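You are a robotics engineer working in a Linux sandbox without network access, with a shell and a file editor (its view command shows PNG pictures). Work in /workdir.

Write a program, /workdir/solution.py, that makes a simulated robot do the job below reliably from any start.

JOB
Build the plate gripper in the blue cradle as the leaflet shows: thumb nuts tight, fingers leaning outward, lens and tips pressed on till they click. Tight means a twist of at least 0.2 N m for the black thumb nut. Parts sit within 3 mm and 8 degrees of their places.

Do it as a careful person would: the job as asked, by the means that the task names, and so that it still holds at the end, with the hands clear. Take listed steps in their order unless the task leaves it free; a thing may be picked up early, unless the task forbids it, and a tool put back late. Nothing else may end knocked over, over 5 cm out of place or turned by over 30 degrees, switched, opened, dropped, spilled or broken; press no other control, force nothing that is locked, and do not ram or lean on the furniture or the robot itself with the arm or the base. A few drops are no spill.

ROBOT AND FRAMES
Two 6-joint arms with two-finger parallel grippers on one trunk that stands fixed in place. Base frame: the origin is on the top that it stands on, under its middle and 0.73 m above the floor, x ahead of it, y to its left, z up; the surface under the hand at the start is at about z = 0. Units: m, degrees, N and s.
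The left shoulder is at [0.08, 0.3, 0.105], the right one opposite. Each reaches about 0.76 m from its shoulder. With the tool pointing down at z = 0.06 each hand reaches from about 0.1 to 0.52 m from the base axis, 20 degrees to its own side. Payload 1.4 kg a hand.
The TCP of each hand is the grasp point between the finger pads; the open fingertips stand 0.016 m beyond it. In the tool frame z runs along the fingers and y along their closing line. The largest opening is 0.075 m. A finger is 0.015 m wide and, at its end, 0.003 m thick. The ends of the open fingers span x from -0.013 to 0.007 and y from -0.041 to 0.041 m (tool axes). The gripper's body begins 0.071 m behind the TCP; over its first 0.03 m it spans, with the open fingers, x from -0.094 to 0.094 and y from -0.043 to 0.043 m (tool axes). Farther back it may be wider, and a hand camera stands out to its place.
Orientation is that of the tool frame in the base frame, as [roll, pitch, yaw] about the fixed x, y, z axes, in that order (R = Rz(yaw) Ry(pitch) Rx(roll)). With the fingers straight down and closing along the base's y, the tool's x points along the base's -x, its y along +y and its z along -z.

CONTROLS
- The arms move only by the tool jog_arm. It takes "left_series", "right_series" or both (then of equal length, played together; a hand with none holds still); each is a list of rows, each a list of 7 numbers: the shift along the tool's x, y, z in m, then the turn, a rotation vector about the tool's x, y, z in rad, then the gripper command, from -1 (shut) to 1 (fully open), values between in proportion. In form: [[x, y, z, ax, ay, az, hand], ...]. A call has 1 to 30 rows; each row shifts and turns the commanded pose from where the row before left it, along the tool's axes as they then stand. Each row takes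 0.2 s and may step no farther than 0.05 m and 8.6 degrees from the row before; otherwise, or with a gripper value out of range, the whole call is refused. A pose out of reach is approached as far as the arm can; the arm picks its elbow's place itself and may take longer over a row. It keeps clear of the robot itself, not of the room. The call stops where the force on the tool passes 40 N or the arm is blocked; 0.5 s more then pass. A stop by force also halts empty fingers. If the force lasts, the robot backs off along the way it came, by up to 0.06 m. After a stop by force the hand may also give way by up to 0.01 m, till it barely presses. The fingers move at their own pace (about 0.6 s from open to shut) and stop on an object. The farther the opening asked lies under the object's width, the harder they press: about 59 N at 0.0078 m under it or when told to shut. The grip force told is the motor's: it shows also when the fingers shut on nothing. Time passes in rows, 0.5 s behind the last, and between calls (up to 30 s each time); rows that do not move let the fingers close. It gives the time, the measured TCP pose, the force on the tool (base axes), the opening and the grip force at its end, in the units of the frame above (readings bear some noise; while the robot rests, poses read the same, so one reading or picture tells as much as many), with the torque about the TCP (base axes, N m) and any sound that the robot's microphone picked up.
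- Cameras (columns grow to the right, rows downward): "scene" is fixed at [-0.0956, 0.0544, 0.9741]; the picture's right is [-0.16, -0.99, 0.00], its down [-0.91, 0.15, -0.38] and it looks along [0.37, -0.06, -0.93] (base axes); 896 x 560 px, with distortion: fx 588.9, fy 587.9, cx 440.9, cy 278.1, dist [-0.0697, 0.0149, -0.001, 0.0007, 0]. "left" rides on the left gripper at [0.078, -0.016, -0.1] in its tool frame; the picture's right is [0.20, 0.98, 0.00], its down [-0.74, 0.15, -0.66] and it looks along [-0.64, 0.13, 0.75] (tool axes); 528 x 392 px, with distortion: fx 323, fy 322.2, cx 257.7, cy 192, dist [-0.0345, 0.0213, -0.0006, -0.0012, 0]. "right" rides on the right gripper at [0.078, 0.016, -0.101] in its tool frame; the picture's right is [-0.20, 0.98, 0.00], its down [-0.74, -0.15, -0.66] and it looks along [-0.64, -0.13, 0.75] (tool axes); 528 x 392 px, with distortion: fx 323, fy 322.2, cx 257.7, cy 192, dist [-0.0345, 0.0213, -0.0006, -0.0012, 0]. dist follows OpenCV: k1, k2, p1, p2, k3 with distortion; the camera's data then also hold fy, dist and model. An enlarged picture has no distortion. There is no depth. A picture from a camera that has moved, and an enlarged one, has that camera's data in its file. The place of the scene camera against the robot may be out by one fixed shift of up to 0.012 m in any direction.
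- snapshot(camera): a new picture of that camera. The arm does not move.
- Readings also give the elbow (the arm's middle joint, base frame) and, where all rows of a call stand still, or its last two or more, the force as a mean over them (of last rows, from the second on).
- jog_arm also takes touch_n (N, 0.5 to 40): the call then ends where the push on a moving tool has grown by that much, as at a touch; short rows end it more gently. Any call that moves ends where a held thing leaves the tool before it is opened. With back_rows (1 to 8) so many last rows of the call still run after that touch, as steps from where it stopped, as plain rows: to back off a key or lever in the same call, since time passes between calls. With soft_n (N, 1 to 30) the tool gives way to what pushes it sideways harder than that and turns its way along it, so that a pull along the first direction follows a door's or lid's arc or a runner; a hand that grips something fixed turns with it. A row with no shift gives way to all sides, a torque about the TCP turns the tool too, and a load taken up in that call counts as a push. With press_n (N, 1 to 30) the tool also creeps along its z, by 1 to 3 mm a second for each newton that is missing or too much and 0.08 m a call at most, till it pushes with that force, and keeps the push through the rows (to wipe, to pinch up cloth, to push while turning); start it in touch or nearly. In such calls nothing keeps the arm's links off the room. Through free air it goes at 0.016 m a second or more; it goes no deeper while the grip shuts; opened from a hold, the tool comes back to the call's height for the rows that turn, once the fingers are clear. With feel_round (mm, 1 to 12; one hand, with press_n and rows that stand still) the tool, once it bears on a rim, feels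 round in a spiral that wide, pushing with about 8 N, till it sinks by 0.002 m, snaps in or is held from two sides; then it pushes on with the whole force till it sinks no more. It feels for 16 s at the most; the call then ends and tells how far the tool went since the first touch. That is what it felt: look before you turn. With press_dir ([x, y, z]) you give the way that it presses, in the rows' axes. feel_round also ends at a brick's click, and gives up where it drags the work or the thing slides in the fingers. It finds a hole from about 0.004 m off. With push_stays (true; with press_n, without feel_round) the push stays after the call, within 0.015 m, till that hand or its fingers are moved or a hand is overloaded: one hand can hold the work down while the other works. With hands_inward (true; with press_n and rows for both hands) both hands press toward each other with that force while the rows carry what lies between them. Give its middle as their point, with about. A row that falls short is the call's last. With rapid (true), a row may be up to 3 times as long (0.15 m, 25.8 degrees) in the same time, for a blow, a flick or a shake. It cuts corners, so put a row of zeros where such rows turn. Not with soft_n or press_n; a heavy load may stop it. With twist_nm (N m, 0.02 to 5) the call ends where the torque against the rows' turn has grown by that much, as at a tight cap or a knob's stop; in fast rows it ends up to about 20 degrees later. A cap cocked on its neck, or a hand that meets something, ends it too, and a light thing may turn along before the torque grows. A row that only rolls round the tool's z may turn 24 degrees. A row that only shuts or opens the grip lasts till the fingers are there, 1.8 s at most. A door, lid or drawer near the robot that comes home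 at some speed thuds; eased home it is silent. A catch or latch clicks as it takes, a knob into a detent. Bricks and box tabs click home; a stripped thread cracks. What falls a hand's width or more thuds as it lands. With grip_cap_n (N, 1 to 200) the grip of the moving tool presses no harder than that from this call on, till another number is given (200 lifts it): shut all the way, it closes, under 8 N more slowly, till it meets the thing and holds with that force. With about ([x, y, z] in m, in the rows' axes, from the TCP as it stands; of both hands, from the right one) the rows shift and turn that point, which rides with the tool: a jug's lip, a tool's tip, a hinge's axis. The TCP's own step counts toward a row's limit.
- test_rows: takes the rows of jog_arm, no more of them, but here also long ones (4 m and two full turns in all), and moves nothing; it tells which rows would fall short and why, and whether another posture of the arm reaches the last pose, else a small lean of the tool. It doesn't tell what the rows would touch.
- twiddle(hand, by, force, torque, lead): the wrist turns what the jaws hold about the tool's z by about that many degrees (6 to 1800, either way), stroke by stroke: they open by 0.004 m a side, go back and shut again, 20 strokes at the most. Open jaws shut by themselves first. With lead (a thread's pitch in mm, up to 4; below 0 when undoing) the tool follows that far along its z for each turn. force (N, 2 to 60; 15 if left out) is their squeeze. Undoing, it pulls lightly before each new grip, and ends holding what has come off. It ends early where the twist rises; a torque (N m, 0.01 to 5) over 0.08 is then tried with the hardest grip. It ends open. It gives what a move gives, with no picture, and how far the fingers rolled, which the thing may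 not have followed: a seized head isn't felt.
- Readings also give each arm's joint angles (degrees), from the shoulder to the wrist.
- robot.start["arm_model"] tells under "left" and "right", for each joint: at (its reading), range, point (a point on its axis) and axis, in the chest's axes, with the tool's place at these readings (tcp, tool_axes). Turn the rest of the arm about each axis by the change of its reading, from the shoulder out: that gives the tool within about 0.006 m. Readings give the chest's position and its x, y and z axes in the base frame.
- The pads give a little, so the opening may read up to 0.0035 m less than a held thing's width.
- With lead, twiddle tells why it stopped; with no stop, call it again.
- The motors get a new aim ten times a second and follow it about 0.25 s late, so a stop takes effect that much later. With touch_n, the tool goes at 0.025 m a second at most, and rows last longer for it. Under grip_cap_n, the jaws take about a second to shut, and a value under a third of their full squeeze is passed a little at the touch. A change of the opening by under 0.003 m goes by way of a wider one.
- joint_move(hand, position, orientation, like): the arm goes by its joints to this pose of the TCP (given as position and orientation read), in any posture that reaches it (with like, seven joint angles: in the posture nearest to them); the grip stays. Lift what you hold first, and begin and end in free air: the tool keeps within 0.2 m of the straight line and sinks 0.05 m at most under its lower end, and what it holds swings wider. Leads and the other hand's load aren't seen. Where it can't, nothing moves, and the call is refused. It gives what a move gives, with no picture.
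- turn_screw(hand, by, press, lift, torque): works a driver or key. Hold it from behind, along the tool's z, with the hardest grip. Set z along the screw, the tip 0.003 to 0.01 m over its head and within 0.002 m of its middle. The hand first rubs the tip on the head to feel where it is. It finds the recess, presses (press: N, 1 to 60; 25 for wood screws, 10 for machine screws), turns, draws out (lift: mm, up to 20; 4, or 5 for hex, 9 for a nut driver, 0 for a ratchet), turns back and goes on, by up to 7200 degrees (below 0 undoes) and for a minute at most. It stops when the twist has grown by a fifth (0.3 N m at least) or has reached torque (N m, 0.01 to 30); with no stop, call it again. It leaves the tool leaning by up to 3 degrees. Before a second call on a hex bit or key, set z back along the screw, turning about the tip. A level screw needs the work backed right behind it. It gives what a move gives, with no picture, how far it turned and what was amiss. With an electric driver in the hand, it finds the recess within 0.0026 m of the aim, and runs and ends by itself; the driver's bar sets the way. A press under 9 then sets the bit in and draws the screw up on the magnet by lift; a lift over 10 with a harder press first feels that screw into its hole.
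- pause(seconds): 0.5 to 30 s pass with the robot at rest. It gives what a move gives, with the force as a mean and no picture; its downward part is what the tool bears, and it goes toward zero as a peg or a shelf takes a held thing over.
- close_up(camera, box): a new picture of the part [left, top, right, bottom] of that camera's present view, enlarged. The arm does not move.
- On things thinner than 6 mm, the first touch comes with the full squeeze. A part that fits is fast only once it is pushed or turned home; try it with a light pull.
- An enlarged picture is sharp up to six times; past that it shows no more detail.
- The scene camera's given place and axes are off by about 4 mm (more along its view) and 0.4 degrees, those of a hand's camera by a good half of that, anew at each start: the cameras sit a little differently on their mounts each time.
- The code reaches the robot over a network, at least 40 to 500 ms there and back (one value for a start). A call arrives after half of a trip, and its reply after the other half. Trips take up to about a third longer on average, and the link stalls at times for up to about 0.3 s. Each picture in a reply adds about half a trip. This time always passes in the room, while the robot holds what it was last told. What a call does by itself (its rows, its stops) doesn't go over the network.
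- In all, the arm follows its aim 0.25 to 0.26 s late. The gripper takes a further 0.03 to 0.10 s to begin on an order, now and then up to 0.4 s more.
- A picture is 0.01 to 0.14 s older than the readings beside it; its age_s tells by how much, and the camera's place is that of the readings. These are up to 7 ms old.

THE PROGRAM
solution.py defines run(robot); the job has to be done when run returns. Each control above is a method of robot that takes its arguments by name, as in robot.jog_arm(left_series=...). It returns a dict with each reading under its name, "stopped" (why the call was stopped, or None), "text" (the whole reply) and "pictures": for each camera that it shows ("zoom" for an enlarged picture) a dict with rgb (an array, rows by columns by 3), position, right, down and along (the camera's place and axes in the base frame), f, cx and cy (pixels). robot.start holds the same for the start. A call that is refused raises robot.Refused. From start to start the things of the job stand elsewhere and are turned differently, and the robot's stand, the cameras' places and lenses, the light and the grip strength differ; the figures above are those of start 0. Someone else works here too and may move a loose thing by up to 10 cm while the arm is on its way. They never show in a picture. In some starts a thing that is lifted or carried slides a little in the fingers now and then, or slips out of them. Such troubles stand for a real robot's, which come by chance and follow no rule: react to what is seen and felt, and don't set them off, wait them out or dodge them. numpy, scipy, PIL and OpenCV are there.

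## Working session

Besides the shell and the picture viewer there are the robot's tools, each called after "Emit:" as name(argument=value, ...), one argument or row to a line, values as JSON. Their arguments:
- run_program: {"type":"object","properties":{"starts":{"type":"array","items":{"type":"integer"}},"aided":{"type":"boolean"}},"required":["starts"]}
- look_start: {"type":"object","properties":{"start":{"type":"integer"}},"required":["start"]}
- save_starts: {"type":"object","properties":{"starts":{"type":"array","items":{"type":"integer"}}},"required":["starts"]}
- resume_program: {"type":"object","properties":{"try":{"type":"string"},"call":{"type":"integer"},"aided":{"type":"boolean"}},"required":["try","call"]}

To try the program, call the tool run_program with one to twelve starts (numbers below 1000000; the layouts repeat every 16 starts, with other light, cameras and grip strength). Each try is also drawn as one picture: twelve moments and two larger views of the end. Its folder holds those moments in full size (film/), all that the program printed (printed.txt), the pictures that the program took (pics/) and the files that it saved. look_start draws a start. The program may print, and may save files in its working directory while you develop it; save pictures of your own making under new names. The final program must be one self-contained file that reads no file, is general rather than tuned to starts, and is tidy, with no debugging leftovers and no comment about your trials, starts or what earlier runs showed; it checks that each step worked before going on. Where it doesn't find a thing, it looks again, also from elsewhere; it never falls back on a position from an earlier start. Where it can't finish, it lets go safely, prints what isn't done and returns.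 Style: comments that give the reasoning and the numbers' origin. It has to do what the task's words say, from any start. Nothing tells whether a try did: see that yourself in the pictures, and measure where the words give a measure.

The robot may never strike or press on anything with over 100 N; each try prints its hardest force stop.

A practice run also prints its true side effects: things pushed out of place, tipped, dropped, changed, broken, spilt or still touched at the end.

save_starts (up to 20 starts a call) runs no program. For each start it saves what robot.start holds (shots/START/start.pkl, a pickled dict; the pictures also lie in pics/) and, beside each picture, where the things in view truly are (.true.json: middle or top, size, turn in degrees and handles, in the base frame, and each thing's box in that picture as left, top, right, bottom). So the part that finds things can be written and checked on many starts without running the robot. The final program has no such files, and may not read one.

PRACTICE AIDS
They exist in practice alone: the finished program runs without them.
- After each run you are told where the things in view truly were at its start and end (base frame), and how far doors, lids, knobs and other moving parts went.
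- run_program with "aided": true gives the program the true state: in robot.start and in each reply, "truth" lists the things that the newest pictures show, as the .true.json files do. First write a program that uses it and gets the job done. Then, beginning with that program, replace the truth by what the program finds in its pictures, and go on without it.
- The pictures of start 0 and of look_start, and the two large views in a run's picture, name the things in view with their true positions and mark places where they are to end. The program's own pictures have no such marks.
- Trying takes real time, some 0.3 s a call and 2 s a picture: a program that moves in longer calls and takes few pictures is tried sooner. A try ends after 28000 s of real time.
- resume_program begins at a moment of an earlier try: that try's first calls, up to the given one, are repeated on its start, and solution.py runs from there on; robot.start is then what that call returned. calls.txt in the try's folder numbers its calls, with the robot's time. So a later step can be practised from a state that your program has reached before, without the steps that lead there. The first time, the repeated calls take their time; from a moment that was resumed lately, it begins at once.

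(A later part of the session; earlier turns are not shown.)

```bash
cd /workdir; cat src/g_kinds.py src/h_room.py; cat dev/p0.py
```

```text
from f_table import *  # build: skip


# ----------------------------------------------------------------------------
# What the leaflet says about each kind of part, and how to hold it
# ----------------------------------------------------------------------------

DOWN = np.diag([-1.0, 1.0, -1.0])
TIP_Z = 14.5 * MM  # the fingertips meet the table with the TCP this high
ALONG, ACROSS, ANY = (0, 180), (90, 270), tuple(range(0, 360, 15))
TILTS = (-12, 0, 8, 16, 24, 32, 40, 48)
# A part beyond that reach is pinched by its top, with the tool nearly level and rolled to keep the camera off the table.
STEEP, BANKS = (48, 52, 56, 60, 64), (-30, -20, -10, 0, 10, 20, 30)
TOPS = {"motor": (0, 26, 28, ALONG), "housing": (0, 16, 52, ALONG), "disc": (0, 9, 28, ACROSS), "slider": (9, 24, 12, ALONG),
        "cover": (0, 13, 22, ANY), "nut": (0, 9, 25, ANY), "lens": (0, 5.5, 22, ANY), "finger": (14, 54.5, 7.9, ANY),
        "tip": (0, 9, 17, ANY)}
WEIGHTS = {"motor": 1.6, "housing": 3.5, "cover": 1.4}  # N, by the wrist's reading; the rest weigh too little to matter

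# The root of the area that a part covers in a picture, in mm at its distance: least and most.
PATCHES = {"motor": (25, 90), "housing": (35, 220), "disc": (12, 45), "slider": (14, 70), "cover": (35, 220),
           "nut": (12, 40), "lens": (9, 35), "finger": (12, 75), "tip": (8, 30)}


class Grasp:
    """A pose of the tool in a part's frame. Grasps of one family differ only by the part's symmetry."""

    def __init__(self, G, width, cost, family, fits):
        self.G, self.width, self.cost, self.family, self.fits = G, width, cost, family, fits


class Kind:
    """grips: (x of the middle, height of the fingertips, width, headings, cost, fit for mounting), in mm.

    A heading is the direction from the hand's camera to the fingers; they close
    across it and may tilt about their closing line. seats: (x, z, yaw) in the
    frame of the part below. entry and clear: how far over its seat the part's
    close fit begins, and where it is clear of all that is below; rest: where
    a thread or a catch stops it.
    """

    def __init__(self, name, title, colour, period, grips, below, seats, entry, clear=0, rest=0):
        self.name, self.title, self.colour, self.shape = name, title, colour, SHAPES[name]
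        self.period, self.below, self.entry, self.clear = period, below, entry * MM, max(entry, clear) * MM
        self.seats = [flat(x * MM, 0, yaw * DEG, z * MM) for x, z, yaw in seats]
        self.blocks = blocks_of(HOUSING_BLOCKS if name == "housing" else self.shape.lofts)
        self.rest, self.weight, self.patch = rest * MM, WEIGHTS.get(name, 0.0), PATCHES[name]
        self.height = self.shape.corners[:, 2].max()
        self.ends = np.outer(BOTH, EX) * self.shape.corners[:, 0].max() * (.8 if period else 0)
        self.swing = min(MM / max(self.ends[0, 0], 1e-9), 5 * DEG)  # the yaw that moves its ends by 1 mm
        self.grasps = self.grasps_of(grips, TILTS, (0,))
        self.stretches = self.grasps_of(grips, STEEP, (0,)) + self.grasps_of([(*TOPS[name], 1, False)], STEEP, BANKS)

    def grasps_of(self, grips, tilts, banks):
        grasps = []
        for (x, z, width, headings, cost, fits), tilt, bank in itertools.product(grips, tilts, banks):
            s, c = np.sin(tilt * DEG), np.cos(tilt * DEG)
            pad = np.array([(5 * s - 1) * MM, 0, TIP_Z - 4 * MM])  # on the part's axis
            low = 4 * MM * c + max((6.7 * MM - pad[0]) * s, (-6 * MM - pad[0]) * s)  # down to the lowest corner
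            for heading in headings:
                R = spin(2, heading * DEG) @ spin(1, -tilt * DEG) @ DOWN @ spin(2, bank * DEG)
                G = pose(R, np.array([x * MM, 0, z * MM + low]) - R @ pad)
                family = (x, z, width, bank, tilt, heading % self.period if self.period else 0)
                grasps.append(Grasp(G, width * MM, cost + ((tilt - 6) / 22) ** 2 + (bank / 15) ** 2, family, fits))
        return grasps

    def twin(self, T, like):
        """Of the poses that the part's symmetry makes alike, the one nearest to like."""
        turn = yaw_of(inv(T) @ like)
        period = self.period * DEG
        return T @ flat(0, 0, np.round(turn / period) * period if period else turn)


def blocks_of(lofts):
    """A box or an upright cylinder round each solid loft: middle, half sizes and corner radius."""
    blocks = []
    for sections, sign, _ in lofts:
        points = np.concatenate(sections) * MM
        half = np.ptp(points, axis=0) / 2
        if sign > 0:
            blocks.append([*(points.min(0) + half), *half, half[0] if len(sections[0]) in (16, 32) else 0])
    return np.array(blocks)


HOUSING_BLOCKS = (
    [box(0, 180, 52, 0, 8)] + [box(0, 132, 8.2, 8, 17, y=21.9 * s) for s in BOTH]
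    + [box(0, 132, 4.1, 17, 24.4, y=24 * s) for s in BOTH] + [box(78 * s, 24, 52, 8, 24.4) for s in BOTH]
    + [peg(78 * s, 5.6, 24.4, 40.2) for s in BOTH])

KINDS = {kind.name: kind for kind in (  # in the leaflet's order
    Kind("motor", "drive motor", "plain", 180,
         [(0, 19, 28, ALONG, 0, True), (0, 19, 44, ACROSS, .2, True)], "cradle", [(0, 8, 0)], 14),
    Kind("housing", "housing", "plain", 180,
         [(x, 8, 52, ALONG, abs(x) / 20, x == 0) for x in (0, 30, -30)], "cradle", [(0, 42, 0)], 7.2, 16.2),
    Kind("disc", "crank disc", "gold", 180, [(0, 1.8, 32, ANY, 0, True)], "motor", [(0, 42, 0)], 8.2),
    Kind("slider", "jaw slider", "red", 360,
         [(9, 9.5, 16, ALONG, 0, True), (9, 9.5, 14, ACROSS, .1, True)],
         "housing", [(23.5, 17, 0), (-23.5, 17, 180)], 7.4),
    Kind("cover", "cover", "plain", 180, [(0, 8.5, 22, ANY, 0, True)], "housing", [(0, 24.4, 0)], 15.8, 26.6),
    Kind("nut", "thumb nut", "black", 0, [(0, 5, 25, ANY, 0, True)], "housing", [(78, 30.4, 0), (-78, 30.4, 0)], 9.8, rest=6.6),
    Kind("lens", "lamp lens", "green", 0, [(0, 2.5, 22, ANY, 0, True)], "cover", [(0, 20, 0)], 7.2, rest=3.5),
    Kind("finger", "finger", "plain", 360,
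         [(0, 5, 24, ALONG, 0, True), (7, 25, 13.9, ALONG, .8, True), (14, 54.5, 7.9, ANY, 2, False)],
         "slider", [(9, 22, 0)], 12),
    Kind("tip", "finger tip", "orange", 0, [(0, 2.5, 17, ANY, 0, True)], "finger", [(14, 52.6, 0)], 11.3, rest=4),
)}
CRADLE_BLOCKS = blocks_of(CRADLE.lofts[:7])
NEEDED = {"motor": 1, "housing": 1, "disc": 1, "slider": 2, "cover": 1, "nut": 2, "lens": 1, "finger": 2, "tip": 2}
from g_kinds import *  # build: skip


# ----------------------------------------------------------------------------
# What stands where, and ways for the arms between it all
# ----------------------------------------------------------------------------

class Part:
    def __init__(self, kind, T, score=1.0):
        self.kind, self.T, self.score = kind, T, score
        self.seat = None  # once it is mounted
        self.slack = False  # of a nut that is on its stud but not yet tight

    @property
    def solid(self):
        return self.kind.shape, self.T

    @property
    def upright(self):
        """Its pose without the errors of measuring: level, and on the table unless it clearly lies on something."""
        return level(self.T, self.T[2, 3] * (self.T[2, 3] > .006))


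class Seat:
    """A place for a part on the part below, or on the cradle."""

    def __init__(self, below, offset):
        self.below, self.offset = below, offset


# The jaw's foot is a long beam that the hand's camera does not see; the room it takes is read off side views.
JAW_ROOM = [(-68, -97, 7, 3, 31), (-50, -97, 7, 3, 27), (-41, -64, 7, 2.4, 20)] + JAW[2:]


@functools.lru_cache(64)
def hand_points(width):
    """Points on both faces of the jaws, as x, y, z and radius in the tool frame."""
    z, x0, x1, y0, y1 = np.array(JAW_ROOM).T
    points = []
    for level in (TIP_Z / MM, 10, 5, 0, -6, -14, -23, -32, -41, -50, -60):
        low, high, inner, outer = (np.interp(level, z, v) for v in (x0, x1, y0, y1))
        for x in np.linspace(low, high, int((high - low) / (5 if level > -15 else 11)) + 2):
            points += [(x, s * (width / MM / 2 + y), level, 0) for s in BOTH for y in (inner, outer)]
    return np.array(points) * MM


# Balls round the gripper's body (tool frame, mm), and round the robot's camera pole (base frame, m).
BODY = np.array([(x, y, -86, 21) for x in (-78, -44, -8) for y in (-28, 0, 28)]
                + [(-44, 0, -120, 38), (-44, 0, -150, 38), (20, 0, -110, 12), (50, 0, -108, 12)]) * MM
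POLE = np.array([(.02, 0, .02, .065), (.02, 0, .075, .05)]
                + [(.02 - .3 * t, 0, .075 + t, .04) for t in np.arange(.04, .5, .04)])
BASE_PLATE = np.array([.042, .105])  # half the size of the plate under each arm


def arm_balls(arm, Q):
    """Balls round the gripper's body, the camera and the links (the last seven) for each posture."""
    T, P, axes = chain(arm.base, Q)
    local = np.r_[BODY, [[.084, arm.mount[1, 3], -.108, .0165]]]
    links = [P[:, 4] - .035 * axes[:, 4], P[:, 3]] + [P[:, 3] + t * (P[:, 2] - P[:, 3]) for t in (.25, .5, .75, 1)]
    links += [P[:, 2] + t * (P[:, 1] - P[:, 2]) for t in (.25, .5, .75, 1)] + [P[:, 0] + .04 * EZ]
    radii = np.r_[local[:, 3], .048, .042, .04, .04, .045, .05, .045, .04, .04, .045, .045]
    return np.concatenate([move(T, local[:, :3]), np.stack(links, 1)], 1), radii, len(local)


def block_distance(points, block, T):
    p = np.abs(move(inv(T).astype(np.float32), points) - block[:3].astype(np.float32))
    x, y, z = p[..., 0] - (block[3] - block[6]), p[..., 1] - (block[4] - block[6]), p[..., 2] - block[5]
    side = np.hypot(np.maximum(x, 0), np.maximum(y, 0)) + np.minimum(np.maximum(x, y), 0) - block[6]
    return np.hypot(np.maximum(side, 0), np.maximum(z, 0)) + np.minimum(np.maximum(side, z), 0)


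PARKED = 35


def stance(arm, azimuth):
    """The drawn-in posture for looking over the table; the azimuth counts outward, in degrees."""
    return np.array([arm.side * azimuth, -15, 108, 84, 0, 0]) * DEG + arm.errors[0]


class Room:
    def __init__(self, arms):
        self.arms, self.parts = arms, []
        self.cradle = self.leaflet = None
        self.outline = None  # the table's edges as rows (nx, ny, d); walls stand behind some of them
        self.floor = 0.0  # raised while the parts' places are not known

    def solids(self, skip=()):
        return [(CRADLE, self.cradle)] + [p.solid for p in self.parts if p not in skip]

    def blocks(self, skip=()):
        return [(CRADLE_BLOCKS, self.cradle)] + [(p.kind.blocks, p.T) for p in self.parts if p not in skip]

    def hidden(self, spot, eyes, skip=()):
        """From which of the eyes a spot cannot be seen."""
        return np.any([shape.hides(move(inv(T), eyes), move(inv(T), spot)) for shape, T in self.solids(skip)], 0)

    def mounted(self):
        return [p for p in self.parts if p.seat]

    def pose_of(self, seat):
        return (seat.below.T if seat.below else self.cradle) @ seat.offset

    def clearance(self, arm, Q, width, held=None, skip=(), also=(), floor=None, now=False):
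        """The least distance, for each posture, of arm and held part from all else.

        held: (kind, pose in the tool); also: further (blocks, pose) pairs to keep clear of. The other
        arm is taken as it stands now, or else as parked.
        """
        Q = np.reshape(Q, (-1, 6))
        result, ok = np.full(len(Q), -1.0), ~np.isnan(Q).any(1)
        if not ok.any():
            return result
        balls, radii, n = arm_balls(arm, Q[ok])
        local = hand_points(round(width, 3))[:, :3]
        if held:
            local = np.r_[local, move(held[1], held[0].shape.P[::max(1, len(held[0].shape.P) // 200)])]
        fine = move(forward(arm.base, Q[ok]), local).astype(np.float32)
        X = np.concatenate([fine, balls[:, :-5].astype(np.float32)], 1)
        r = np.r_[np.zeros(len(local)), radii[:-5]].astype(np.float32)
        least = (X[..., 2] - r).min(1) - (self.floor if floor is None else floor)
        low, high = (X - r[:, None]).min(1) - .03, (X + r[:, None]).max(1) + .03
        for blocks, T in self.blocks(skip) + list(also):
            for block, middle in zip(blocks, move(T, blocks[:, :3])):
                size = np.abs(T[:3, :3]) @ block[3:6]
                i = np.flatnonzero(((middle + size > low) & (middle - size < high)).all(1))
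                if len(i):
                    least[i] = np.minimum(least[i], (block_distance(X[i], block, T) - r).min(1))
        # The leaflet, the walls and the robot itself are known less well, and get extra room.
        X, r = np.concatenate([fine[:, ::3], balls[:, :-5]], 1), np.r_[np.zeros(len(local[::3])), radii[:-5]]
        board = np.array([.1, 0, .11, .1, BOARD_WIDTH / 2, .2, 0])
        least = np.minimum(least, (block_distance(X, board, self.leaflet @ BOARD_LEAN) - r).min(1) - .006)
        inside = -(X[..., :2] @ self.outline[:, :2].T + self.outline[:, 2]).max(-1) - r
        home = .2 - np.linalg.norm(X[..., :2] - arm.base[:2], axis=-1) - r
        least = np.minimum(least, np.maximum(inside, home).min(1))
        other = next(a for a in self.arms if a is not arm)
        q = other.q if now else stance(other, PARKED)
        centres, sizes, _ = arm_balls(other, q[None])
        fingers = move(forward(other.base, q), [-.03, 0, -.035])
        others = np.r_[POLE, np.c_[centres[0], sizes + .015], [[*fingers, .075]]]
        for ball in others:
            least = np.minimum(least, (np.linalg.norm(X - ball[:3], axis=-1) - r).min(1) - ball[3])
        own = len(r) - len(radii[:-5]) + n  # the hand against its own upper arm and base
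        for k in range(-5, 0):
            apart = np.linalg.norm(X[:, :own] - balls[:, k, None], axis=-1) - r[:own] - radii[k]
            least = np.minimum(least, apart.min(1))
        result[ok] = least
        return result

    def reach(self, arm, T):
        """Joint angles for each pose, the tool leant away from the shoulder as little as it must be."""
        T = np.reshape(T, (-1, 4, 4))
        d = T[:, :3, 3] - arm.base
        H = spin(2, np.arctan2(d[:, 1], d[:, 0]))[:, None]
        R = H @ spin(1, -np.arange(0, 50, 2) * DEG) @ np.swapaxes(H, -1, -2) @ T[:, None, :3, :3]
        Q = arm.solve(pose(R, T[:, None, :3, 3]), 2.5 * DEG)
        return Q[np.arange(len(Q)), np.isnan(Q).any(-1).argmin(1)]

    def rise(self, arm, q, height):
        """Postures from q straight up, drawing in a little where the arm is stretched."""
        T = forward(arm.base, q)
        steps = np.linspace(0, height, int(height / .012) + 2)[1:, None]
        for inward in (0, .4, .8):
            Q = self.reach(arm, shifted(T, steps * (EZ + inward * unit((arm.base - T[:3, 3]) * [1, 1, 0]))))
            if not np.isnan(Q).any():
                return [q] + list(Q) * bool(height)
        return None

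    def route(self, arm, goal, width, held=None, skip=()):
        """A way to the goal: up, across by the joints, and down; as low as leaves 15 mm of room.

        An empty hand crosses over the tallest loose part if it can, as that may have been moved.
        """
        tallest = max([p.kind.height for p in self.parts if not p.seat and not held], default=0)
        start, best = arm.q, (-1, None)
        z0, z1 = forward(arm.base, np.array([start, goal]))[:, 2, 3]
        ends = self.clearance(arm, [start, goal], width, held, skip, now=True)
        ends_of_swing = [(q[0], q[5]) for q in (start, goal)]  # stops on the way, drawn in: (azimuth, roll)
        vias = [[], [np.mean(ends_of_swing, 0)], ends_of_swing]
        vias += [[(arm.side * azimuth * DEG, q[5]) for q in (start, goal)] for azimuth in (-30, 10)]
        for via, level in itertools.product(vias, (None, 0, .02, .045, .07, .1, .135, .17)):
            if level is None:
                up, down = [start], [goal]
            else:
                top = max(z0, z1, level + min(z0, z1)) + .2 * level
                up, down = self.rise(arm, start, top - z0), self.rise(arm, goal, top - z1)
            if up is None or down is None:
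                continue
            stops = [up[-1]] + [np.r_[azimuth, np.array([-12, 92, 78, 0]) * DEG, roll] for azimuth, roll in via]
            across = [q for a, b in zip(stops, stops[1:] + down[-1:]) for q in between(arm, a, b, bool(held))]
            path = up[1:] + up[-1:] * (len(up) > 1) + across + down[::-1] * (len(down) > 1)
            # Near its ends the way need only be as free as they are; the need grows with the distance from them.
            p = forward(arm.base, np.array([start] + path))[:, :3, 3]
            swung = np.abs(np.diff([start] + path, axis=0)).max(1) * .05
            gone = np.cumsum(np.maximum(np.linalg.norm(np.diff(p, axis=0)[:, :2], axis=1), swung))
            need = np.minimum(.015, np.minimum(min(ends[0], .003) - .001 + .3 * gone,
                                               min(ends[1], .003) - .001 + .3 * (gone[-1] - gone)))
            spare = (self.clearance(arm, path, width, held, skip, now=True) - need).min()
            midway = np.minimum(gone, gone[-1] - gone) > .04
            spare = min(spare, max((p[1:, 2] - TIP_Z - tallest - .005)[midway].min(initial=0), -.001))
            if spare >= 0:
                return path
            best = max(best, (spare, path), key=lambda b: b[0])
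        if best[0] < -.009:
            raise NoWay("no free way for the %s arm" % arm.hand)
        return best[1]

    def viewpoints(self, arm, target, distances, width, held=None):
        """Free postures whose camera has the target in the open part of its picture, beyond the fingers."""
        d = target - arm.base
        grid = np.array(list(itertools.product(range(-105, 106, 15), range(0, 46, 9), (-18, 0, 18), distances)))
        roll, lean, swing = grid[:, :3].T * DEG
        R = spin(2, np.arctan2(d[1], d[0])) @ spin(1, -lean) @ spin(0, swing) @ spin(2, roll) @ DOWN
        seen = arm.mount[:3, 3] + grid[:, 3:] * unit(np.array([-.38, .08 * arm.side, .92]))
        Q = arm.solve(pose(R, target - (R @ seen[..., None])[..., 0]), 5 * DEG)
        Q = Q[~np.isnan(Q).any(1)]
        return Q[self.clearance(arm, Q, width, held) > .02]


def between(arm, a, b, gently=False):
    """Postures from a to b by the joints, one a row, starting and ending slowly."""
    p = forward(arm.base, np.linspace(a, b, 9))[:, :3, 3]
    length = np.linalg.norm(np.diff(p, axis=0), axis=1).max() * 8
    turn = np.linalg.norm(rotvec(forward(arm.base, a)[:3, :3].T @ forward(arm.base, b)[:3, :3]))
    rows = max(length / (.024 if gently else .032), max(turn, np.abs(b - a).max()) / (6.3 * DEG))
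    speed = np.minimum(np.minimum(np.arange(1, rows + 3), np.arange(1, rows + 3)[::-1]) / 2.5, 1)
    return list(a + np.cumsum(speed)[:, None] / speed.sum() * (b - a))
from lay import *
from j_plan import *
def room(s,seed=0):
    rng=np.random.default_rng(seed*100+s)
    r=R(); r.start=pickle.load(open(f'/workdir/shots/{s}/start.pkl','rb')); job=Planner(r)
    for a in job.arms:
        a.errors[0]=rng.normal(size=6)*np.array([.5,.7,.5,0,.7,1])*DEG; a.errors[0,3]=rng.choice([-1,1])*rng.uniform(2,6)*DEG
        a.errors[4,:3]=forward(a.told_base,a.home)[:3,3]-forward(a.told_base,a.home+a.errors[0])[:3,3]
        put(a,stance(a,35))
    job.cradle=cradles()[s]; lf=[t for t in truth(s) if t['name']=='leaflet'][0]
    job.leaflet=flat(*lf['centre'][:2],(lf['yaw']+90)*DEG)@pose(p=[-.0965,0,0])
    n=job.leaflet[:2,0]; job.outline=np.array([[*n,-n@job.leaflet[:2,3]-.2],[-1,0,-.3]])
    job.parts=[Part(KINDS[n],T) for n,T in tposes(s)]
    for i,n in enumerate(n for n in NEEDED if job.missing(n)>0): job.parts.append(Part(KINDS[n],flat(.2,.38-.76*i,1.)))
    return job
def put(a,q):
    T=forward(a.told_base,a.as_read(q)); a.command=a.as_read(q)
    a.read=a.as_read(q); a.reply=dict(a.reply); a.reply[a.hand+'_position']=T[:3,3]; a.reply[a.hand+'_orientation']=Rotation.from_matrix(T[:3,:3]).as_euler('xyz',degrees=True)
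if __name__=='__main__':
  for s in map(int,sys.argv[2:]):
    job=room(s,int(sys.argv[1])); out=[]; t0=time.time()
    for kind in KINDS.values():
        belows=[None] if kind.below=='cradle' else [p for p in job.parts if p.kind.name==kind.below]
        for b in belows:
            for seat in kind.seats:
                S=(job.cradle if b is None else b.T)@seat
                part=min((p for p in job.parts if p.kind is kind and not p.seat),key=lambda p:np.linalg.norm(p.T[:3,3]-S[:3,3])); txt=kind.name[:3]
                for k in range(3):
                    try: plan,direct=job.plan(part,S)
                    except Trouble: txt+=':FAIL'; break
                    txt+=':%s%d/%d(%.1f)'%(plan.arm.hand[0],plan.grasp.family[1],plan.grasp.family[4],plan.cost); part.T=plan.target
                    if direct: break
                part.T=S; part.seat=(b,0); out.append(txt)
    print(s,'%.0fs'%(time.time()-t0),' '.join(out))
```

```bash
cd /workdir; cat src/k_hand.py
```

```text
from j_plan import *  # build: skip


# ----------------------------------------------------------------------------
# Finding a part again, taking it up and putting it down
# ----------------------------------------------------------------------------

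STILL_THERE = .33  # the score that confirms a part where it is expected
EMPTY = .003  # jaws that are closer than this hold nothing
STAR = np.r_[np.eye(3), -np.eye(3)]


def around(shape, T, margin):
    """Points that frame a shape in a picture."""
    return (move(T, shape.corners[::3])[:, None] + margin * STAR).reshape(-1, 3)


def finer(path):
    """The path with a posture put in between each two."""
    return [q for a, b in zip(path, path[1:]) for q in ((a + b) / 2, b)]


class Load:
    """A part in a hand. H is its pose in the tool frame; score is how well it fitted there."""

    def __init__(self, arm, part, H, score):
        self.arm, self.part, self.kind, self.H, self.score = arm, part, part.kind, H, score

    @property
    def T(self):
        return self.arm.tool @ self.H


class Handler(Planner):
    def __init__(self, robot):
        super().__init__(robot)
        self.load = None
        self.leads, self.visited = [], []  # where missing parts were last seen; where they have been looked for

    def use(self, arm):
        for other in self.arms:
            if other is not arm:
                self.park(other)

    def go(self, arm, T):
        """Travel to a pose of the tool, or as near to its lean as the arm gets."""
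        goal = self.reach(arm, T)[0]
        if np.isnan(goal).any():
            raise NoWay("the %s hand cannot reach that far" % arm.hand)
        load = self.load
        self.travel(arm, goal, load and (load.kind, load.H), [load.part] if load else [])

    def lift(self, arm, height):
        path = self.rise(arm, arm.q, height)
        if path is None:
            raise Trouble("the %s hand cannot rise" % arm.hand)
        arm.follow(finer(path))

    # -- looking for parts ---------------------------------------------------

    def lacking(self):
        return [kind for kind in KINDS.values() if self.missing(kind.name) > 0]

    def lose(self, part):
        """Note that a part is not where it was thought to be. What the old views show no longer holds."""
        self.parts.remove(part)
        self.leads.append(part.T[:3, 3] * [1, 1, 0])
        self.views, self.visited = [], []

    def refresh(self, view):
        """Forget the loose parts that are not where they were, and look for all that are missing."""
        for part in [p for p in self.parts if not p.seat]:
            shape, others, distance = part.kind.shape, self.solids([part]), np.linalg.norm(part.T[:3, 3] - view.eye)
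            if distance < .4 and Edges(view, shape, part.T, others).seen > .7:
                T, score, _ = search(view, shape, [part.T], .015, ON_TABLE, others)
                if score < STILL_THERE or coloured(view, part.kind, T, others) < .3:
                    log("gone", part.kind.name, part.T[:3, 3], score, coloured(view, part.kind, T, others))  # build: skip
                    show(view, [(shape, T)], "gone")  # build: skip
                    self.lose(part)
                elif score > FOUND and distance < .28:
                    part.T = T
        self.find_parts([view])
        self.views += [view] * bool(self.lacking())
        view.forget()

    def face(self, spot, used):
        """Bring a camera to the handiest view of a spot that is not from the places used. Returns its arm."""
        options = []
        for arm in self.arms:
            Q = self.viewpoints(arm, spot, (.2, .27, .35, .45), 0)
            eyes = (forward(arm.base, Q) @ arm.mount)[:, :3, 3]
            sight = eyes - spot
            cost = np.abs(Q - arm.q).sum(1) / 8 + np.abs(Q[:, 4]) + 8 * np.linalg.norm(sight, axis=1) - unit(sight)[:, 2]
            for eye in used:
                cost += 2 * (np.linalg.norm(eyes - eye, axis=1) < .08)
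            options += zip(cost + 3 * self.hidden(spot + .01 * EZ, eyes), itertools.repeat(arm), Q)
        for _, arm, q in sorted(options, key=lambda option: option[0])[:12:3]:
            with contextlib.suppress(NoWay):
                self.use(arm)
                arm.aim = 0.0
                self.travel(arm, q)
                return arm
        return None

    def next_spot(self):
        """Where to look: where a part was last, then at patches of its colour, then at what was seen least."""
        patches = [(not whole, view.ground(u, kind.height / 2)) for view in self.views[::-1] for kind in self.lacking()
                   for size, u, whole in self.strangers(view, kind.colour) if kind.patch[0] < size / MM < kind.patch[1]]
        for spot in self.leads + [spot for _, spot in sorted(patches, key=lambda patch: patch[0])]:
            if all(np.linalg.norm((spot - v)[:2]) > .04 for v in self.visited):
                return spot
        unseen = self.on_table(GRID) / (1 + 20 * ground_map(self.views, "table"))
        for blocks, T in self.blocks():
            for block in blocks:
                unseen *= block_distance(GRID, block, T) > .02
        for v in self.visited:
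            unseen *= .2 + .8 * (np.linalg.norm(GRID - v, axis=2) > .07)
        centres, reach = (self.leads, .15) if self.leads else ([self.cradle[:3, 3]], .45)
        unseen *= sum(np.exp(-(np.linalg.norm(GRID - c, axis=2) / reach) ** 2) for c in centres)
        unseen = cv2.GaussianBlur(unseen.astype(np.float32), (0, 0), .025 / CELL)
        return GRID[np.unravel_index(unseen.argmax(), unseen.shape)]

    def hunt(self, looks):
        """Look for the missing parts. Any place may hold the tallest of them, and the hands keep above that."""
        try:
            for _ in range(looks):
                if self.lacking():
                    self.floor = max(kind.height for kind in self.lacking())
                    self.look_at(self.next_spot())
        finally:
            self.floor = 0.0
        self.leads *= bool(self.lacking())

    def look_at(self, spot):
        """Search a wide view and a close-up of a spot."""
        log("hunt", [k.name for k in self.lacking()], spot)  # build: skip
        self.visited.append(spot)
        arm = self.face(spot, [view.eye for view in self.views])
        if arm:
            view = arm.look()
            self.refresh(view)
            show(view, self.solids(), "lookat")  # build: skip
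            if self.lacking():
                view = arm.look(spot + .06 * STAR)
                self.find_parts([view])
                show(view, self.solids(), "lookclose")  # build: skip

    def locate(self, arm, part):
        """Measure a part in a close-up; False if it is not there."""
        kind, others = part.kind, self.solids([part])
        view = arm.look(around(kind.shape, part.T, .008))
        poses = [part.upright]
        if kind.period:
            poses += list(shifted(turned(kind, move(part.T, kind.shape.centre)), part.upright[2, 3] * EZ))
        T, score, _ = search(view, kind.shape, poses, .01, loose(10, .15 if part.seat else .8, .3, 10), others)
        log("locate", kind.name, six(gap(part.T, kind.twin(T, part.T))), score)  # build: skip
        show(view, [(kind.shape, T)], "locate")  # build: skip
        if score > STILL_THERE:
            part.T = kind.twin(level(T, (part.T if part.seat else T)[2, 3]), part.T)
        return score > STILL_THERE

    # -- taking and leaving --------------------------------------------------

    def take(self, plan):
        """Grip the part. False if it, or what stands round it, is not as the plan had it."""
        arm, part, kind, G = plan.arm, plan.part, plan.part.kind, plan.grasp.G
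        planned, space = part.T, (plan.opening - plan.grasp.width) / 2
        self.use(arm)
        arm.aim = plan.opening
        over = rise_over(kind, planned, planned @ G)
        self.go(arm, shifted(planned @ G, max(over, LOOK_HEIGHT * (planned @ G)[2, 2] ** 2) * EZ))
        self.refresh(arm.look())
        if part in self.parts and not self.locate(arm, part):
            self.lose(part)
        if part not in self.parts or np.abs(move(part.T, kind.ends) - move(planned, kind.ends)).max() > .006:
            return False
        if self.ratings(arm, part, part.upright, [plan.grasp], [space], over)[0][0] == np.inf:
            return False
        goal = part.T @ G
        arm.settle(shifted(goal, (over - .003) * EZ), np.zeros(3), (space / MM / 2.5, 4, 1.5, 3))
        arm.follow(arm.line(shifted(goal, .001 * EZ), 5 * MM))
        arm.settle(goal, np.zeros(3), (1.2, .9, .8, min(2, 2 * kind.swing / DEG)))
        log("at grasp", six(gap(goal, arm.tool)), arm.force)  # build: skip
        if arm.tool[2, 3] - goal[2, 3] > .003:
            raise Trouble("the jaws came down on something beside the %s" % kind.title)
        H = inv(arm.tool) @ part.T
        H = shifted(H, -move(H, G[:3, 3])[1] * EY)  # the jaws bring it to their middle
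        self.grip(arm, kind, plan.grasp)
        view = arm.look(around(kind.shape, arm.tool @ H, .004))
        T, score, _ = fit([view], kind.shape, view.tool @ H, loose(1, .5, .7, 2), (8, 5, 3, 2, 1.3, .9), self.solids([part]))
        log("in hand", six(gap(view.tool @ H, T)), score)  # build: skip
        show(view, [(kind.shape, T), (jaws(round(arm.width, 4)), view.tool)], "hand")  # build: skip
        if score < STILL_THERE:
            raise Trouble("the %s does not lie in the jaws as it should" % kind.title)
        self.load = Load(arm, part, inv(view.tool) @ T, score)
        arm.weight, arm.burden = kind.weight, move(self.load.H, kind.shape.centre)
        self.visited.append(part.T[:3, 3])  # the old views still show it there
        if part.upright[2, 3]:
            self.lift(arm, kind.clear + .004)
        return True

    def grip(self, arm, kind, grasp):
        arm.grip(0.0)
        log("gripped", arm.width / MM, grasp.width / MM, arm.reply[arm.hand + "_finger_force"])  # build: skip
        if not -.005 < arm.width - grasp.width < .003:
            raise Trouble("the jaws closed to %.0f mm on the %s" % (arm.width / MM, kind.title))

    def watch_load(self, view, downs=(0, .002, .005), swings=(0, -5, 5, -12, 12)):
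        """Measure the part in the hand again: it may have slid down (m), or swung about the closing line (degrees)."""
        load, tool = self.load, view.tool
        shape, before = load.kind.shape, tool @ load.H
        T, score, _ = fit([view], shape, before, loose(.4, .4, .7, 1))
        if score < .85 * load.score or np.abs(move(T, shape.corners) - move(before, shape.corners)).max() > .8 * MM:
            for down, swing in itertools.product(downs, swings):
                start = shifted(tool @ pose(spin(1, swing * DEG)) @ load.H, -down * EZ)
                other, better, _ = fit([view], shape, start, loose(2, 3, 5, 3), (8, 5, 3, 2, 1.3, .9))
                if better > score + .03:
                    T, score = other, better
        log("load", six(gap(before, T)), score, load.score)  # build: skip
        if score < .55 * load.score or load.arm.width < EMPTY:
            show(view, [(shape, T)], "shifted")  # build: skip
            raise Trouble("the %s has shifted in the jaws" % load.kind.title)
        load.H = inv(tool) @ T

    def let_go(self, opening):
        """Open, and rise till the fingertips are over the part and the camera sees it."""
        arm, part = self.load.arm, self.load.part
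        part.T, self.load = self.load.T, None
        arm.release(opening)
        self.lift(arm, max(rise_over(part.kind, part.T, arm.tool), .03))

    def set_down(self, target, opening):
        load, arm = self.load, self.load.arm
        self.go(arm, shifted(target, .02 * EZ) @ inv(load.H))
        self.watch_load(arm.look(around(load.kind.shape, load.T, .006)))
        arm.follow(arm.line(shifted(target, -.001 * EZ) @ inv(load.H), 3 * MM))
        self.let_go(opening)
        load.part.T = level(load.part.T)

    def put_back(self):
        """Put the load on bare table, feeling for it step by step, since it may have shifted in the jaws."""
        load, arm = self.load, self.load.arm
        opening = min(arm.width + .01, FULL_OPENING)
        with contextlib.suppress(Trouble):
            self.watch_load(arm.look(around(load.kind.shape, load.T, .025)), np.arange(0, .025, .004), range(-36, 37, 9))
        targets = np.array([T @ flat(0, 0, turn) for T in self.spots(load.part) for turn in (0, np.pi)]).reshape(-1, 4, 4)
        Q = arm.solve(shifted(targets, .03 * EZ) @ inv(load.H), 8 * DEG)
        usable = (self.clearance(arm, Q, opening, skip=[load.part]) > .02) & ~np.isnan(arm.solve(targets @ inv(load.H))[:, 0])
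        if not usable.any():
            raise Trouble("there is no place to put the %s down" % load.kind.title)
        i = np.where(usable, np.abs(Q - arm.q).sum(1) + 2 * np.abs(Q[:, 4]), np.inf).argmin()
        self.go(arm, forward(arm.base, Q[i]))
        for height in np.arange(.024, -.02, -.004):
            arm.follow(arm.line(shifted(targets[i], height * EZ) @ inv(load.H), 3 * MM))
            log("  lowering", height / MM, load.T[2, 3] / MM, arm.force)  # build: skip
            if load.T[2, 3] > height + .004:
                break
        self.let_go(opening)
        load.part.T = level(load.part.T)

    def recover(self):
        """After a trouble: free the hands, note a part that has fallen, and put down one that is still held."""
        load = self.load
        if load and load.arm.width < EMPTY:
            log("recover: lost", load.kind.name, load.T[:3, 3])  # build: skip
            show(load.arm.look(), [(load.kind.shape, load.T)], "lost")  # build: skip
            load.part.T, load.arm.weight, self.load = load.T, 0.0, None
            self.lose(load.part)
        for arm in self.arms:
            if not arm.synced:
                arm.sync()
            holding = self.load and self.load.arm is arm
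            if not holding and arm.aim < arm.width - EMPTY:
                arm.release(min(arm.width + .01, FULL_OPENING))
            if holding or self.clearance(arm, arm.q, arm.width)[0] < .015:
                self.lift(arm, .04)
        if self.load:
            self.put_back()
```

```bash
cd /workdir; cat src/l_build.py
```

```text
from k_hand import *  # build: skip


# ----------------------------------------------------------------------------
# Fitting parts together
# ----------------------------------------------------------------------------

ASSEMBLY = loose(2, 1, .3, .4)  # how well a calibrated arm knows where the cradle is
PITCH = 1 * MM  # of the studs' thread
TWIST = .45  # N m: twice what is asked, as the reading may be off by 0.15
GOES = 12  # for each part; a part that was moved, or has to change hands, takes several

# A slider has 0.6 mm of play in its channel and no chamfer, so it goes in tipped about its
# long axis and set to one side: one edge is 1.5 mm low and well inside, the other rests on the rim.
TIPPED, EDGE_DROP, ASIDE = 4 * DEG, 1.5 * MM, 1.5 * MM


def tipped(target, height, side, aside=ASIDE):
    """The pose that far over the seat; side says which edge is up, and is 0 for a level part."""
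    return target @ pose(spin(0, side * TIPPED), [0, side * aside, height])


class Builder(Handler):
    def __init__(self, robot):
        super().__init__(robot)
        self.trying = None  # the arm and the grasp of the step in hand

    # -- seeing the assembly -------------------------------------------------

    def sight_assembly(self, views, guess, prior, hiders):
        """The cradle's pose in the views, from its edges and those of all that is mounted on it."""
        members = [(CRADLE, np.eye(4))] + [(p.kind.shape, inv(self.cradle) @ p.T) for p in self.mounted()]
        return fit(views, members, guess, prior, (5, 2.5, 1.4, .9), hiders)

    def sight_seat(self, views, seat, cradle, hiders):
        """The seat's pose. The part below has some play, so its own edges have the last word."""
        shift = cradle @ inv(self.cradle)
        if seat.below is None:
            return cradle @ seat.offset
        others = [(shape, shift @ T) for shape, T in self.solids([seat.below])]
        T, score, _ = fit(views, seat.below.kind.shape, shift @ seat.below.T, loose(.4, .15, .5, .7), (3, 2, 1.3, .9),
                          others + hiders)
        log("  below", six(gap(shift @ seat.below.T, T)), score)  # build: skip
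        return T @ seat.offset

    def inspect(self, arm, part):
        """Whether a part sits on its seat: it must fit there, and no better a little higher up."""
        kind = part.kind
        part.T = kind.twin(self.pose_of(part.seat), part.T)
        views = [arm.look(around(kind.shape, part.T, .008)), arm.look()]
        cradle, score, information = self.sight_assembly(views, self.cradle, ASSEMBLY, [])
        log("  inspect assembly", six(gap(self.cradle, cradle)), score)  # build: skip
        shift = cradle @ inv(self.cradle)
        expected, others = shift @ part.T, [(shape, shift @ T) for shape, T in self.solids([part])]
        T, seated, _ = fit(views[:1], kind.shape, expected, loose(.7, .2, .3, 2), (5, 3, 2, 1.3, .9), others)
        U, raised, _ = max((fit(views[:1], kind.shape, shifted(expected, z * EZ), loose(.5, 2, 2, 3), hiders=others)
                            for z in np.linspace(.003, kind.entry, 4)), key=lambda f: f[1])
        log("  inspect", six(gap(expected, T)), seated, six(gap(expected, U)), raised)  # build: skip
        show(views[0], others + [(kind.shape, T)], "inspect")  # build: skip
        sits = seated > STILL_THERE and (raised < seated + .05 or U[2, 3] - expected[2, 3] < .002)
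        part.T, part.score = (level(inv(shift) @ T, part.T[2, 3]), seated) if sits else (inv(shift) @ U, raised)
        if score > FOUND:
            self.learn(views[1], cradle, information)
        return sits

    def check(self, arm, part):
        """Inspect a part, from a second place if need be. One that does not sit is loose again, or lost."""
        if self.inspect(arm, part):
            return
        arm = self.face(move(part.T, part.kind.height * EZ), [move(arm.tool, arm.mount[:3, 3])]) or arm
        if self.inspect(arm, part):
            return
        if part.score < STILL_THERE:
            self.lose(part)
        elif part.kind.name == "nut":
            part.slack = True
        else:
            part.seat = None
        raise Trouble("the %s does not sit in its place" % part.kind.title)

    # -- inserting -----------------------------------------------------------

    def align(self, plan, seat, aim, side):
        """Bring the load to 4 mm over the mouth of its fit, by sight. Returns its pose when seated.

        aim is added to where the seat is seen.
        """
        load, arm, kind = self.load, plan.arm, self.load.kind
        cradle, prior = self.cradle, ASSEMBLY
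        hover = tipped(plan.target, kind.clear + HOVER, side)
        if kind.shape.radius > .06:  # it would hide what it goes on, so that is first seen from one side
            near = hover[:3, 1] * np.sign(hover[:3, 1] @ (arm.base - hover[:3, 3]))
            self.go(arm, shifted(hover, .055 * near + .015 * EZ) @ inv(load.H))
            view = arm.look()
            cradle, score, _ = self.sight_assembly([view], cradle, prior, [(kind.shape, load.T)])
            log("  aside", six(gap(self.cradle, cradle)), score)  # build: skip
            show(view, [(s, cradle @ inv(self.cradle) @ T) for s, T in self.solids()] + [(kind.shape, load.T)], "aside")  # build: skip
            prior = loose(.7, .4, .15, .15)
        self.go(arm, cradle @ inv(self.cradle) @ hover @ inv(load.H))
        for attempt in range(7):
            frame = np.r_[around(kind.shape, load.T, .006), around(kind.shape, plan.target, .006)]
            views = [arm.look(frame)] + ([arm.look()] if attempt == 0 and kind.shape.radius < .06 else [])
            self.watch_load(views[0])
            held = [(kind.shape, views[0].tool @ load.H)]
            cradle, score, _ = self.sight_assembly(views, cradle, prior, held)
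            log("  assembly", six(gap(self.cradle, cradle)), score)  # build: skip
            if score < .25:
                raise Trouble("the place for the %s is not to be made out" % kind.title)
            prior = loose(.5, .2, .08, .12)
            target = shifted(self.sight_seat(views, seat, cradle, held), aim)
            target = kind.twin(level(target, target[2, 3]), plan.target)
            show(views[0], held + [(s, cradle @ inv(self.cradle) @ T) for s, T in self.solids([load.part])], "align")  # build: skip
            # The last 4 mm are gone by the shoulder alone, which leaves the other joints where they are.
            q = arm.line(tipped(target, kind.entry + abs(side) * EDGE_DROP, side) @ inv(load.H))[-1]
            goal, foot = forward(arm.base, q + self.dip(q, -4 * MM)), load.H[:3, 3]
            tolerance = np.array([.5, 2, min(1.5, 1.2 * kind.swing / DEG), .45 * kind.swing / DEG])
            log("  off", six(gap(goal @ load.H, load.T)))  # build: skip
            if attempt == 6 or attempt and arm.within(goal, foot, (1.1 + .2 * attempt) * tolerance):
                return target
            if kind.clear > kind.entry and not attempt:
                arm.settle(shifted(goal, (kind.clear - kind.entry + .002) * EZ), foot, 2.5 * tolerance)
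            arm.settle(goal, foot, tolerance, 8)

    def dip(self, q, depth):
        """The turn of the shoulder that lowers the load by so much."""
        arm = self.load.arm
        return np.eye(6)[1] * depth / -jacobian(arm.base, q, (forward(arm.base, q) @ self.load.H)[:3, 3])[2, 1]

    def press(self, goal, force, cone=0.0, rows=4, way=-EZ):
        """Push the load to a pose with a force that leans by cone and circles, and ease off.

        A lean under the parts' friction cannot slide the load off a flat rim, but it works it down a chamfer.
        """
        load, arm = self.load, self.load.arm
        t = np.arange(1, rows + 1)
        sway = cone * np.minimum(t / 5, 1) * np.minimum((rows - t) / 3, 1)
        forces = force * np.minimum(t / 3, 1)[:, None] * (way + np.c_[np.cos(t * .7), np.sin(t * .7), 0 * t] * sway[:, None])
        path = [blend(load.T, goal, min(1.5 * i / rows, 1)) @ flat(0, 0, 2.5 * s * load.kind.swing * np.sin(i * 1.1))
                for i, s in zip(t, sway)]
        Q = inverse(arm.base, np.array(path) @ inv(load.H))
        if np.isnan(Q).any():
            raise NoWay("the %s hand cannot reach that far" % arm.hand)
        arm.follow(list(Q), forces, load.H[:3, 3], ease=False)
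        log("  pressed", six(gap(goal, load.T)), arm.force, arm.clicked)  # build: skip
        arm.follow([arm.q] * 2, np.outer([force / 2, 1], way), load.H[:3, 3], ease=False)

    def insert(self, target, side):
        """Lower the load into its fit, as far as a light push takes it. Returns its height over the seat."""
        load, arm, kind = self.load, self.load.arm, self.load.kind
        drop = abs(side) * EDGE_DROP

        def height():
            return load.T[2, 3] - target[2, 3]

        for _ in range(3):
            arm.shove(self.dip(arm.q, height() - kind.entry + 2 * MM + drop / 2))
            log("  dipped", six(gap(target, load.T)), arm.force, arm.clicked)  # build: skip
            if height() < kind.entry + .5 * MM:
                break
        if side and height() > kind.entry - 3.5 * MM:  # with the low edge against its wall, the high one falls in
            self.press(tipped(target, kind.entry - 4 * MM, side, -.6 * MM), 3.5, 0, 7, unit(-EZ - side * target[:3, 1]))
            log("  sided", six(gap(target, load.T)), arm.force, arm.clicked)  # build: skip
            if height() > kind.entry - MM and side * (inv(target) @ load.T)[1, 3] < -3 * MM:  # it met no wall
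                return height()
        if height() > kind.entry - 2.5 * MM:
            self.press(shifted(target, (kind.entry - 2 * MM - drop) * EZ), 5, .45, 24)
            log("  coned", six(gap(target, load.T)), arm.force, arm.clicked)  # build: skip
        for force in (2, 5):
            if kind.rest + .8 * MM < height() < kind.entry - 1.5 * MM and not arm.clicked:
                self.press(shifted(target, (kind.rest - MM) * EZ), force, .3, 16)
                log("  pushed", six(gap(target, load.T)), arm.force, arm.clicked)  # build: skip
        return height()

    def fit_in(self, plan, seat):
        """Bring the load down its fit, to its seat or to its thread or catch. Returns the seat's pose as seen."""
        load, arm, kind = self.load, plan.arm, self.load.kind
        aim, side = np.zeros(3), 0
        if kind.name == "slider":  # tip it the way that leaves the joints more room
            Q = arm.solve(np.array([tipped(plan.target, kind.entry, s) for s in BOTH]) @ inv(load.H))
            side = BOTH[np.nan_to_num(np.abs(Q[:, 3:5]).max(1), nan=9).argmin()]
        for _ in range(4):
            target = self.align(plan, seat, aim, side)
            hook.save(self, "aligned")  # build: skip
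            if kind.name in hook.STOP: raise SystemExit  # build: skip
            arm.clicked = False
            height = self.insert(target, side)
            if height < min(kind.rest + 2.5 * MM, (kind.rest + kind.entry) / 2) or kind.rest and arm.clicked:
                return target
            log("RIM", kind.name, height / MM)  # build: skip
            # It rests on the rim. A camera errs along its line of sight, and the height shows by how much.
            sight = move(arm.tool, arm.mount[:3, 3]) - target[:3, 3]
            if height > kind.entry - 1.5 * MM and not side:
                aim = aim + sight / sight[2] * np.clip(height - kind.entry, -2 * MM, 2 * MM)
            arm.follow(arm.line(shifted(target, (kind.clear + .004) * EZ) @ inv(load.H), 3 * MM))
            side = -side
        raise Trouble("the %s does not go into its place" % kind.title)

    def snap(self, target, seat):
        """Press harder and harder till the load clicks home.

        A finger sits loosely and tips over under a push beside its foot, so the push aims at the foot.
        """
        load, arm = self.load, self.load.arm
        way = unit((seat.below.T - self.pose_of(seat))[:3, 3] * [.7, .7, 1])
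        for force in (11, 17, 23, 29):
            if not arm.clicked:
                self.press(level(target, load.T[2, 3]), force, .1, 10, way)
                log("  snap", force, six(gap(target, load.T)), arm.clicked)  # build: skip
        self.press(target, 2)
        if not arm.clicked and load.T[2, 3] - target[2, 3] > MM:
            raise Trouble("the %s does not click" % load.kind.title)

    # -- screwing ------------------------------------------------------------

    def arc(self, arm, nut, step):
        """The postures that turn the tool about the nut's axis, in steps, as far as it can go."""
        turns = flat(0, 0, step * np.arange(1, 30))
        Q = arm.solve(nut.upright @ turns @ inv(nut.upright) @ arm.tool, 5 * DEG)
        free = self.clearance(arm, Q, NUT_OPENING, skip=[nut]) > 1.5 * MM
        return list(Q[:np.argmin(np.r_[free, False])])

    def stroke(self, arm, nut):
        """Turn the gripped nut clockwise, seen from above, as far as the arm goes or till it is tight.

        Once it bears on the cover its twist grows by 0.0125 N m a degree, and the jaws slip at 0.9 N m.
        """
        def twist():
            return arm.reply[arm.hand + "_ft_torque"][2]

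        start, path = yaw_of(arm.tool), self.arc(arm, nut, -6.8 * DEG)
        try:
            if path:
                arm.follow(path, np.tile(-2 * EZ, (len(path), 1)), move(inv(arm.tool), nut.T[:3, 3]), False, twist_nm=.2)
        except Trouble as trouble:
            if "torque" not in str(trouble):
                raise
        if not arm.synced or twist() > .2:
            lead = arm.command - arm.holding(arm.q)
            for q in self.arc(arm, nut, -4 * DEG)[:12]:
                if nut.slack:
                    arm.send([arm.holding(q) + lead] * 2)
                    log("   twist", twist(), arm.q[5] / DEG)  # build: skip
                    nut.slack = twist() < TWIST
        turns = (wrap(start - yaw_of(arm.tool) - 2) + 2) / (2 * np.pi)  # a stroke may pass half a turn
        nut.T = shifted(nut.T, -min(turns * PITCH, nut.T[2, 3] - self.pose_of(nut.seat)[2, 3]) * EZ)
        log("  stroke", turns * 360, nut.T[2, 3] / MM, twist(), arm.width / MM)  # build: skip
        arm.release(NUT_OPENING)
        if not arm.synced:
            arm.sync()

    def tighten(self, nut):
        """Run a nut down its stud stroke by stroke, looking for it anew before each grip."""
        arm, grasp = self.turning(nut)
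        log("turning", arm.hand, grasp.family)  # build: skip
        self.trying = arm, nut.upright @ grasp.G
        self.use(arm)
        arm.aim = NUT_OPENING
        self.go(arm, shifted(nut.upright @ grasp.G, .03 * EZ))
        for _ in range(24):  # six turns bring it down
            if not self.locate(arm, nut):
                break
            goal = nut.kind.twin(nut.T, arm.tool @ inv(grasp.G)) @ grasp.G
            arm.settle(goal, np.zeros(3), (1.5, 1.3, 2, 10), 5)
            self.grip(arm, nut.kind, grasp)
            self.stroke(arm, nut)
            back = self.arc(arm, nut, 6.8 * DEG)
            if not nut.slack or not back:
                break
            arm.follow(back)
        self.lift(arm, .03)
        self.check(arm, nut)
        if nut.slack:
            raise Trouble("the thumb nut is not tight yet")

    # -- the job -------------------------------------------------------------

    def mount(self, kind, seat):
        """One go at filling a seat. It may end with the part only found, or only brought within reach."""
        self.hunt(3 if any(p.kind is kind and not p.seat for p in self.parts) else 8)
        T, choice = self.pose_of(seat), [p for p in self.parts if p.kind is kind and not p.seat]
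        if not choice:
            raise Trouble("the %s is not to be found" % kind.title)
        part = min(choice, key=lambda p: np.linalg.norm(p.T[:3, 3] - T[:3, 3]))
        plan, direct = self.plan(part, T)
        log("plan", kind.name, plan.arm.hand, plan.grasp.family, direct, plan.cost, plan.opening / MM, plan.release / MM)  # build: skip
        arm, self.trying = plan.arm, (plan.arm, part.T @ plan.grasp.G)
        if not self.take(plan):
            return
        self.trying = arm, plan.target @ plan.grasp.G
        if not direct:
            return self.set_down(plan.target, plan.release)
        target = self.fit_in(plan, seat)
        if kind.name == "nut":  # a first stroke starts it on its thread
            part.T, part.seat, part.slack, self.load = shifted(target, kind.rest * EZ), seat, True, None
            self.stroke(arm, part)
            part.slack = True
            return self.lift(arm, .03)
        if kind.rest:
            self.snap(target, seat)
        part.seat = seat
        self.let_go(plan.release)
        self.check(arm, part)
        hook.save(self, kind.name)  # build: skip

    def seats(self, kind):
        """The kind's empty seats."""
        belows = [None] if kind.below == "cradle" else [p for p in self.mounted() if p.kind.name == kind.below]
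        return [Seat(below, offset) for below in belows for offset in kind.seats
                if not any(p.kind is kind and p.seat.below is below and np.allclose(p.seat.offset, offset) for p in self.mounted())]

    def undone(self):
        """The kinds of which a part is not yet in place, in the leaflet's order."""
        done = [p.kind for p in self.mounted() if not p.slack]
        return [kind for kind in KINDS.values() if done.count(kind) < NEEDED[kind.name]]

    def build(self):
        goes, troubled = dict.fromkeys(KINDS, 0), False
        troubled = getattr(self, "troubled", False)  # build: skip
        with contextlib.suppress(NoWay):
            self.hunt(10)
        while self.undone():
            kind, slack = self.undone()[0], [p for p in self.mounted() if p.slack]
            goes[kind.name] += 1
            if goes[kind.name] > GOES * NEEDED[kind.name]:
                raise Trouble("too many goes at the %s" % kind.title)
            try:
                if troubled:
                    self.recover()
                    troubled = False
                    hook.save(self, "recovered")  # build: skip
                elif slack:
                    self.tighten(slack[0])
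                    hook.save(self, "tight")  # build: skip
                else:
                    self.mount(kind, self.seats(kind)[0])
            except Trouble as trouble:
                print("Setback:", trouble)
                log("TROUBLE", trouble)  # build: skip
                if self.trying and not (self.load and self.load.arm.width < EMPTY):  # a slip is not the grasp's fault
                    self.failures.append(self.trying)
                troubled = True
                self.troubled = True; hook.save(self, "trouble"); self.troubled = False  # build: skip
                if "trouble" in hook.STOP: raise SystemExit  # build: skip
            self.trying = None
        for arm in self.arms:
            self.park(arm)
```

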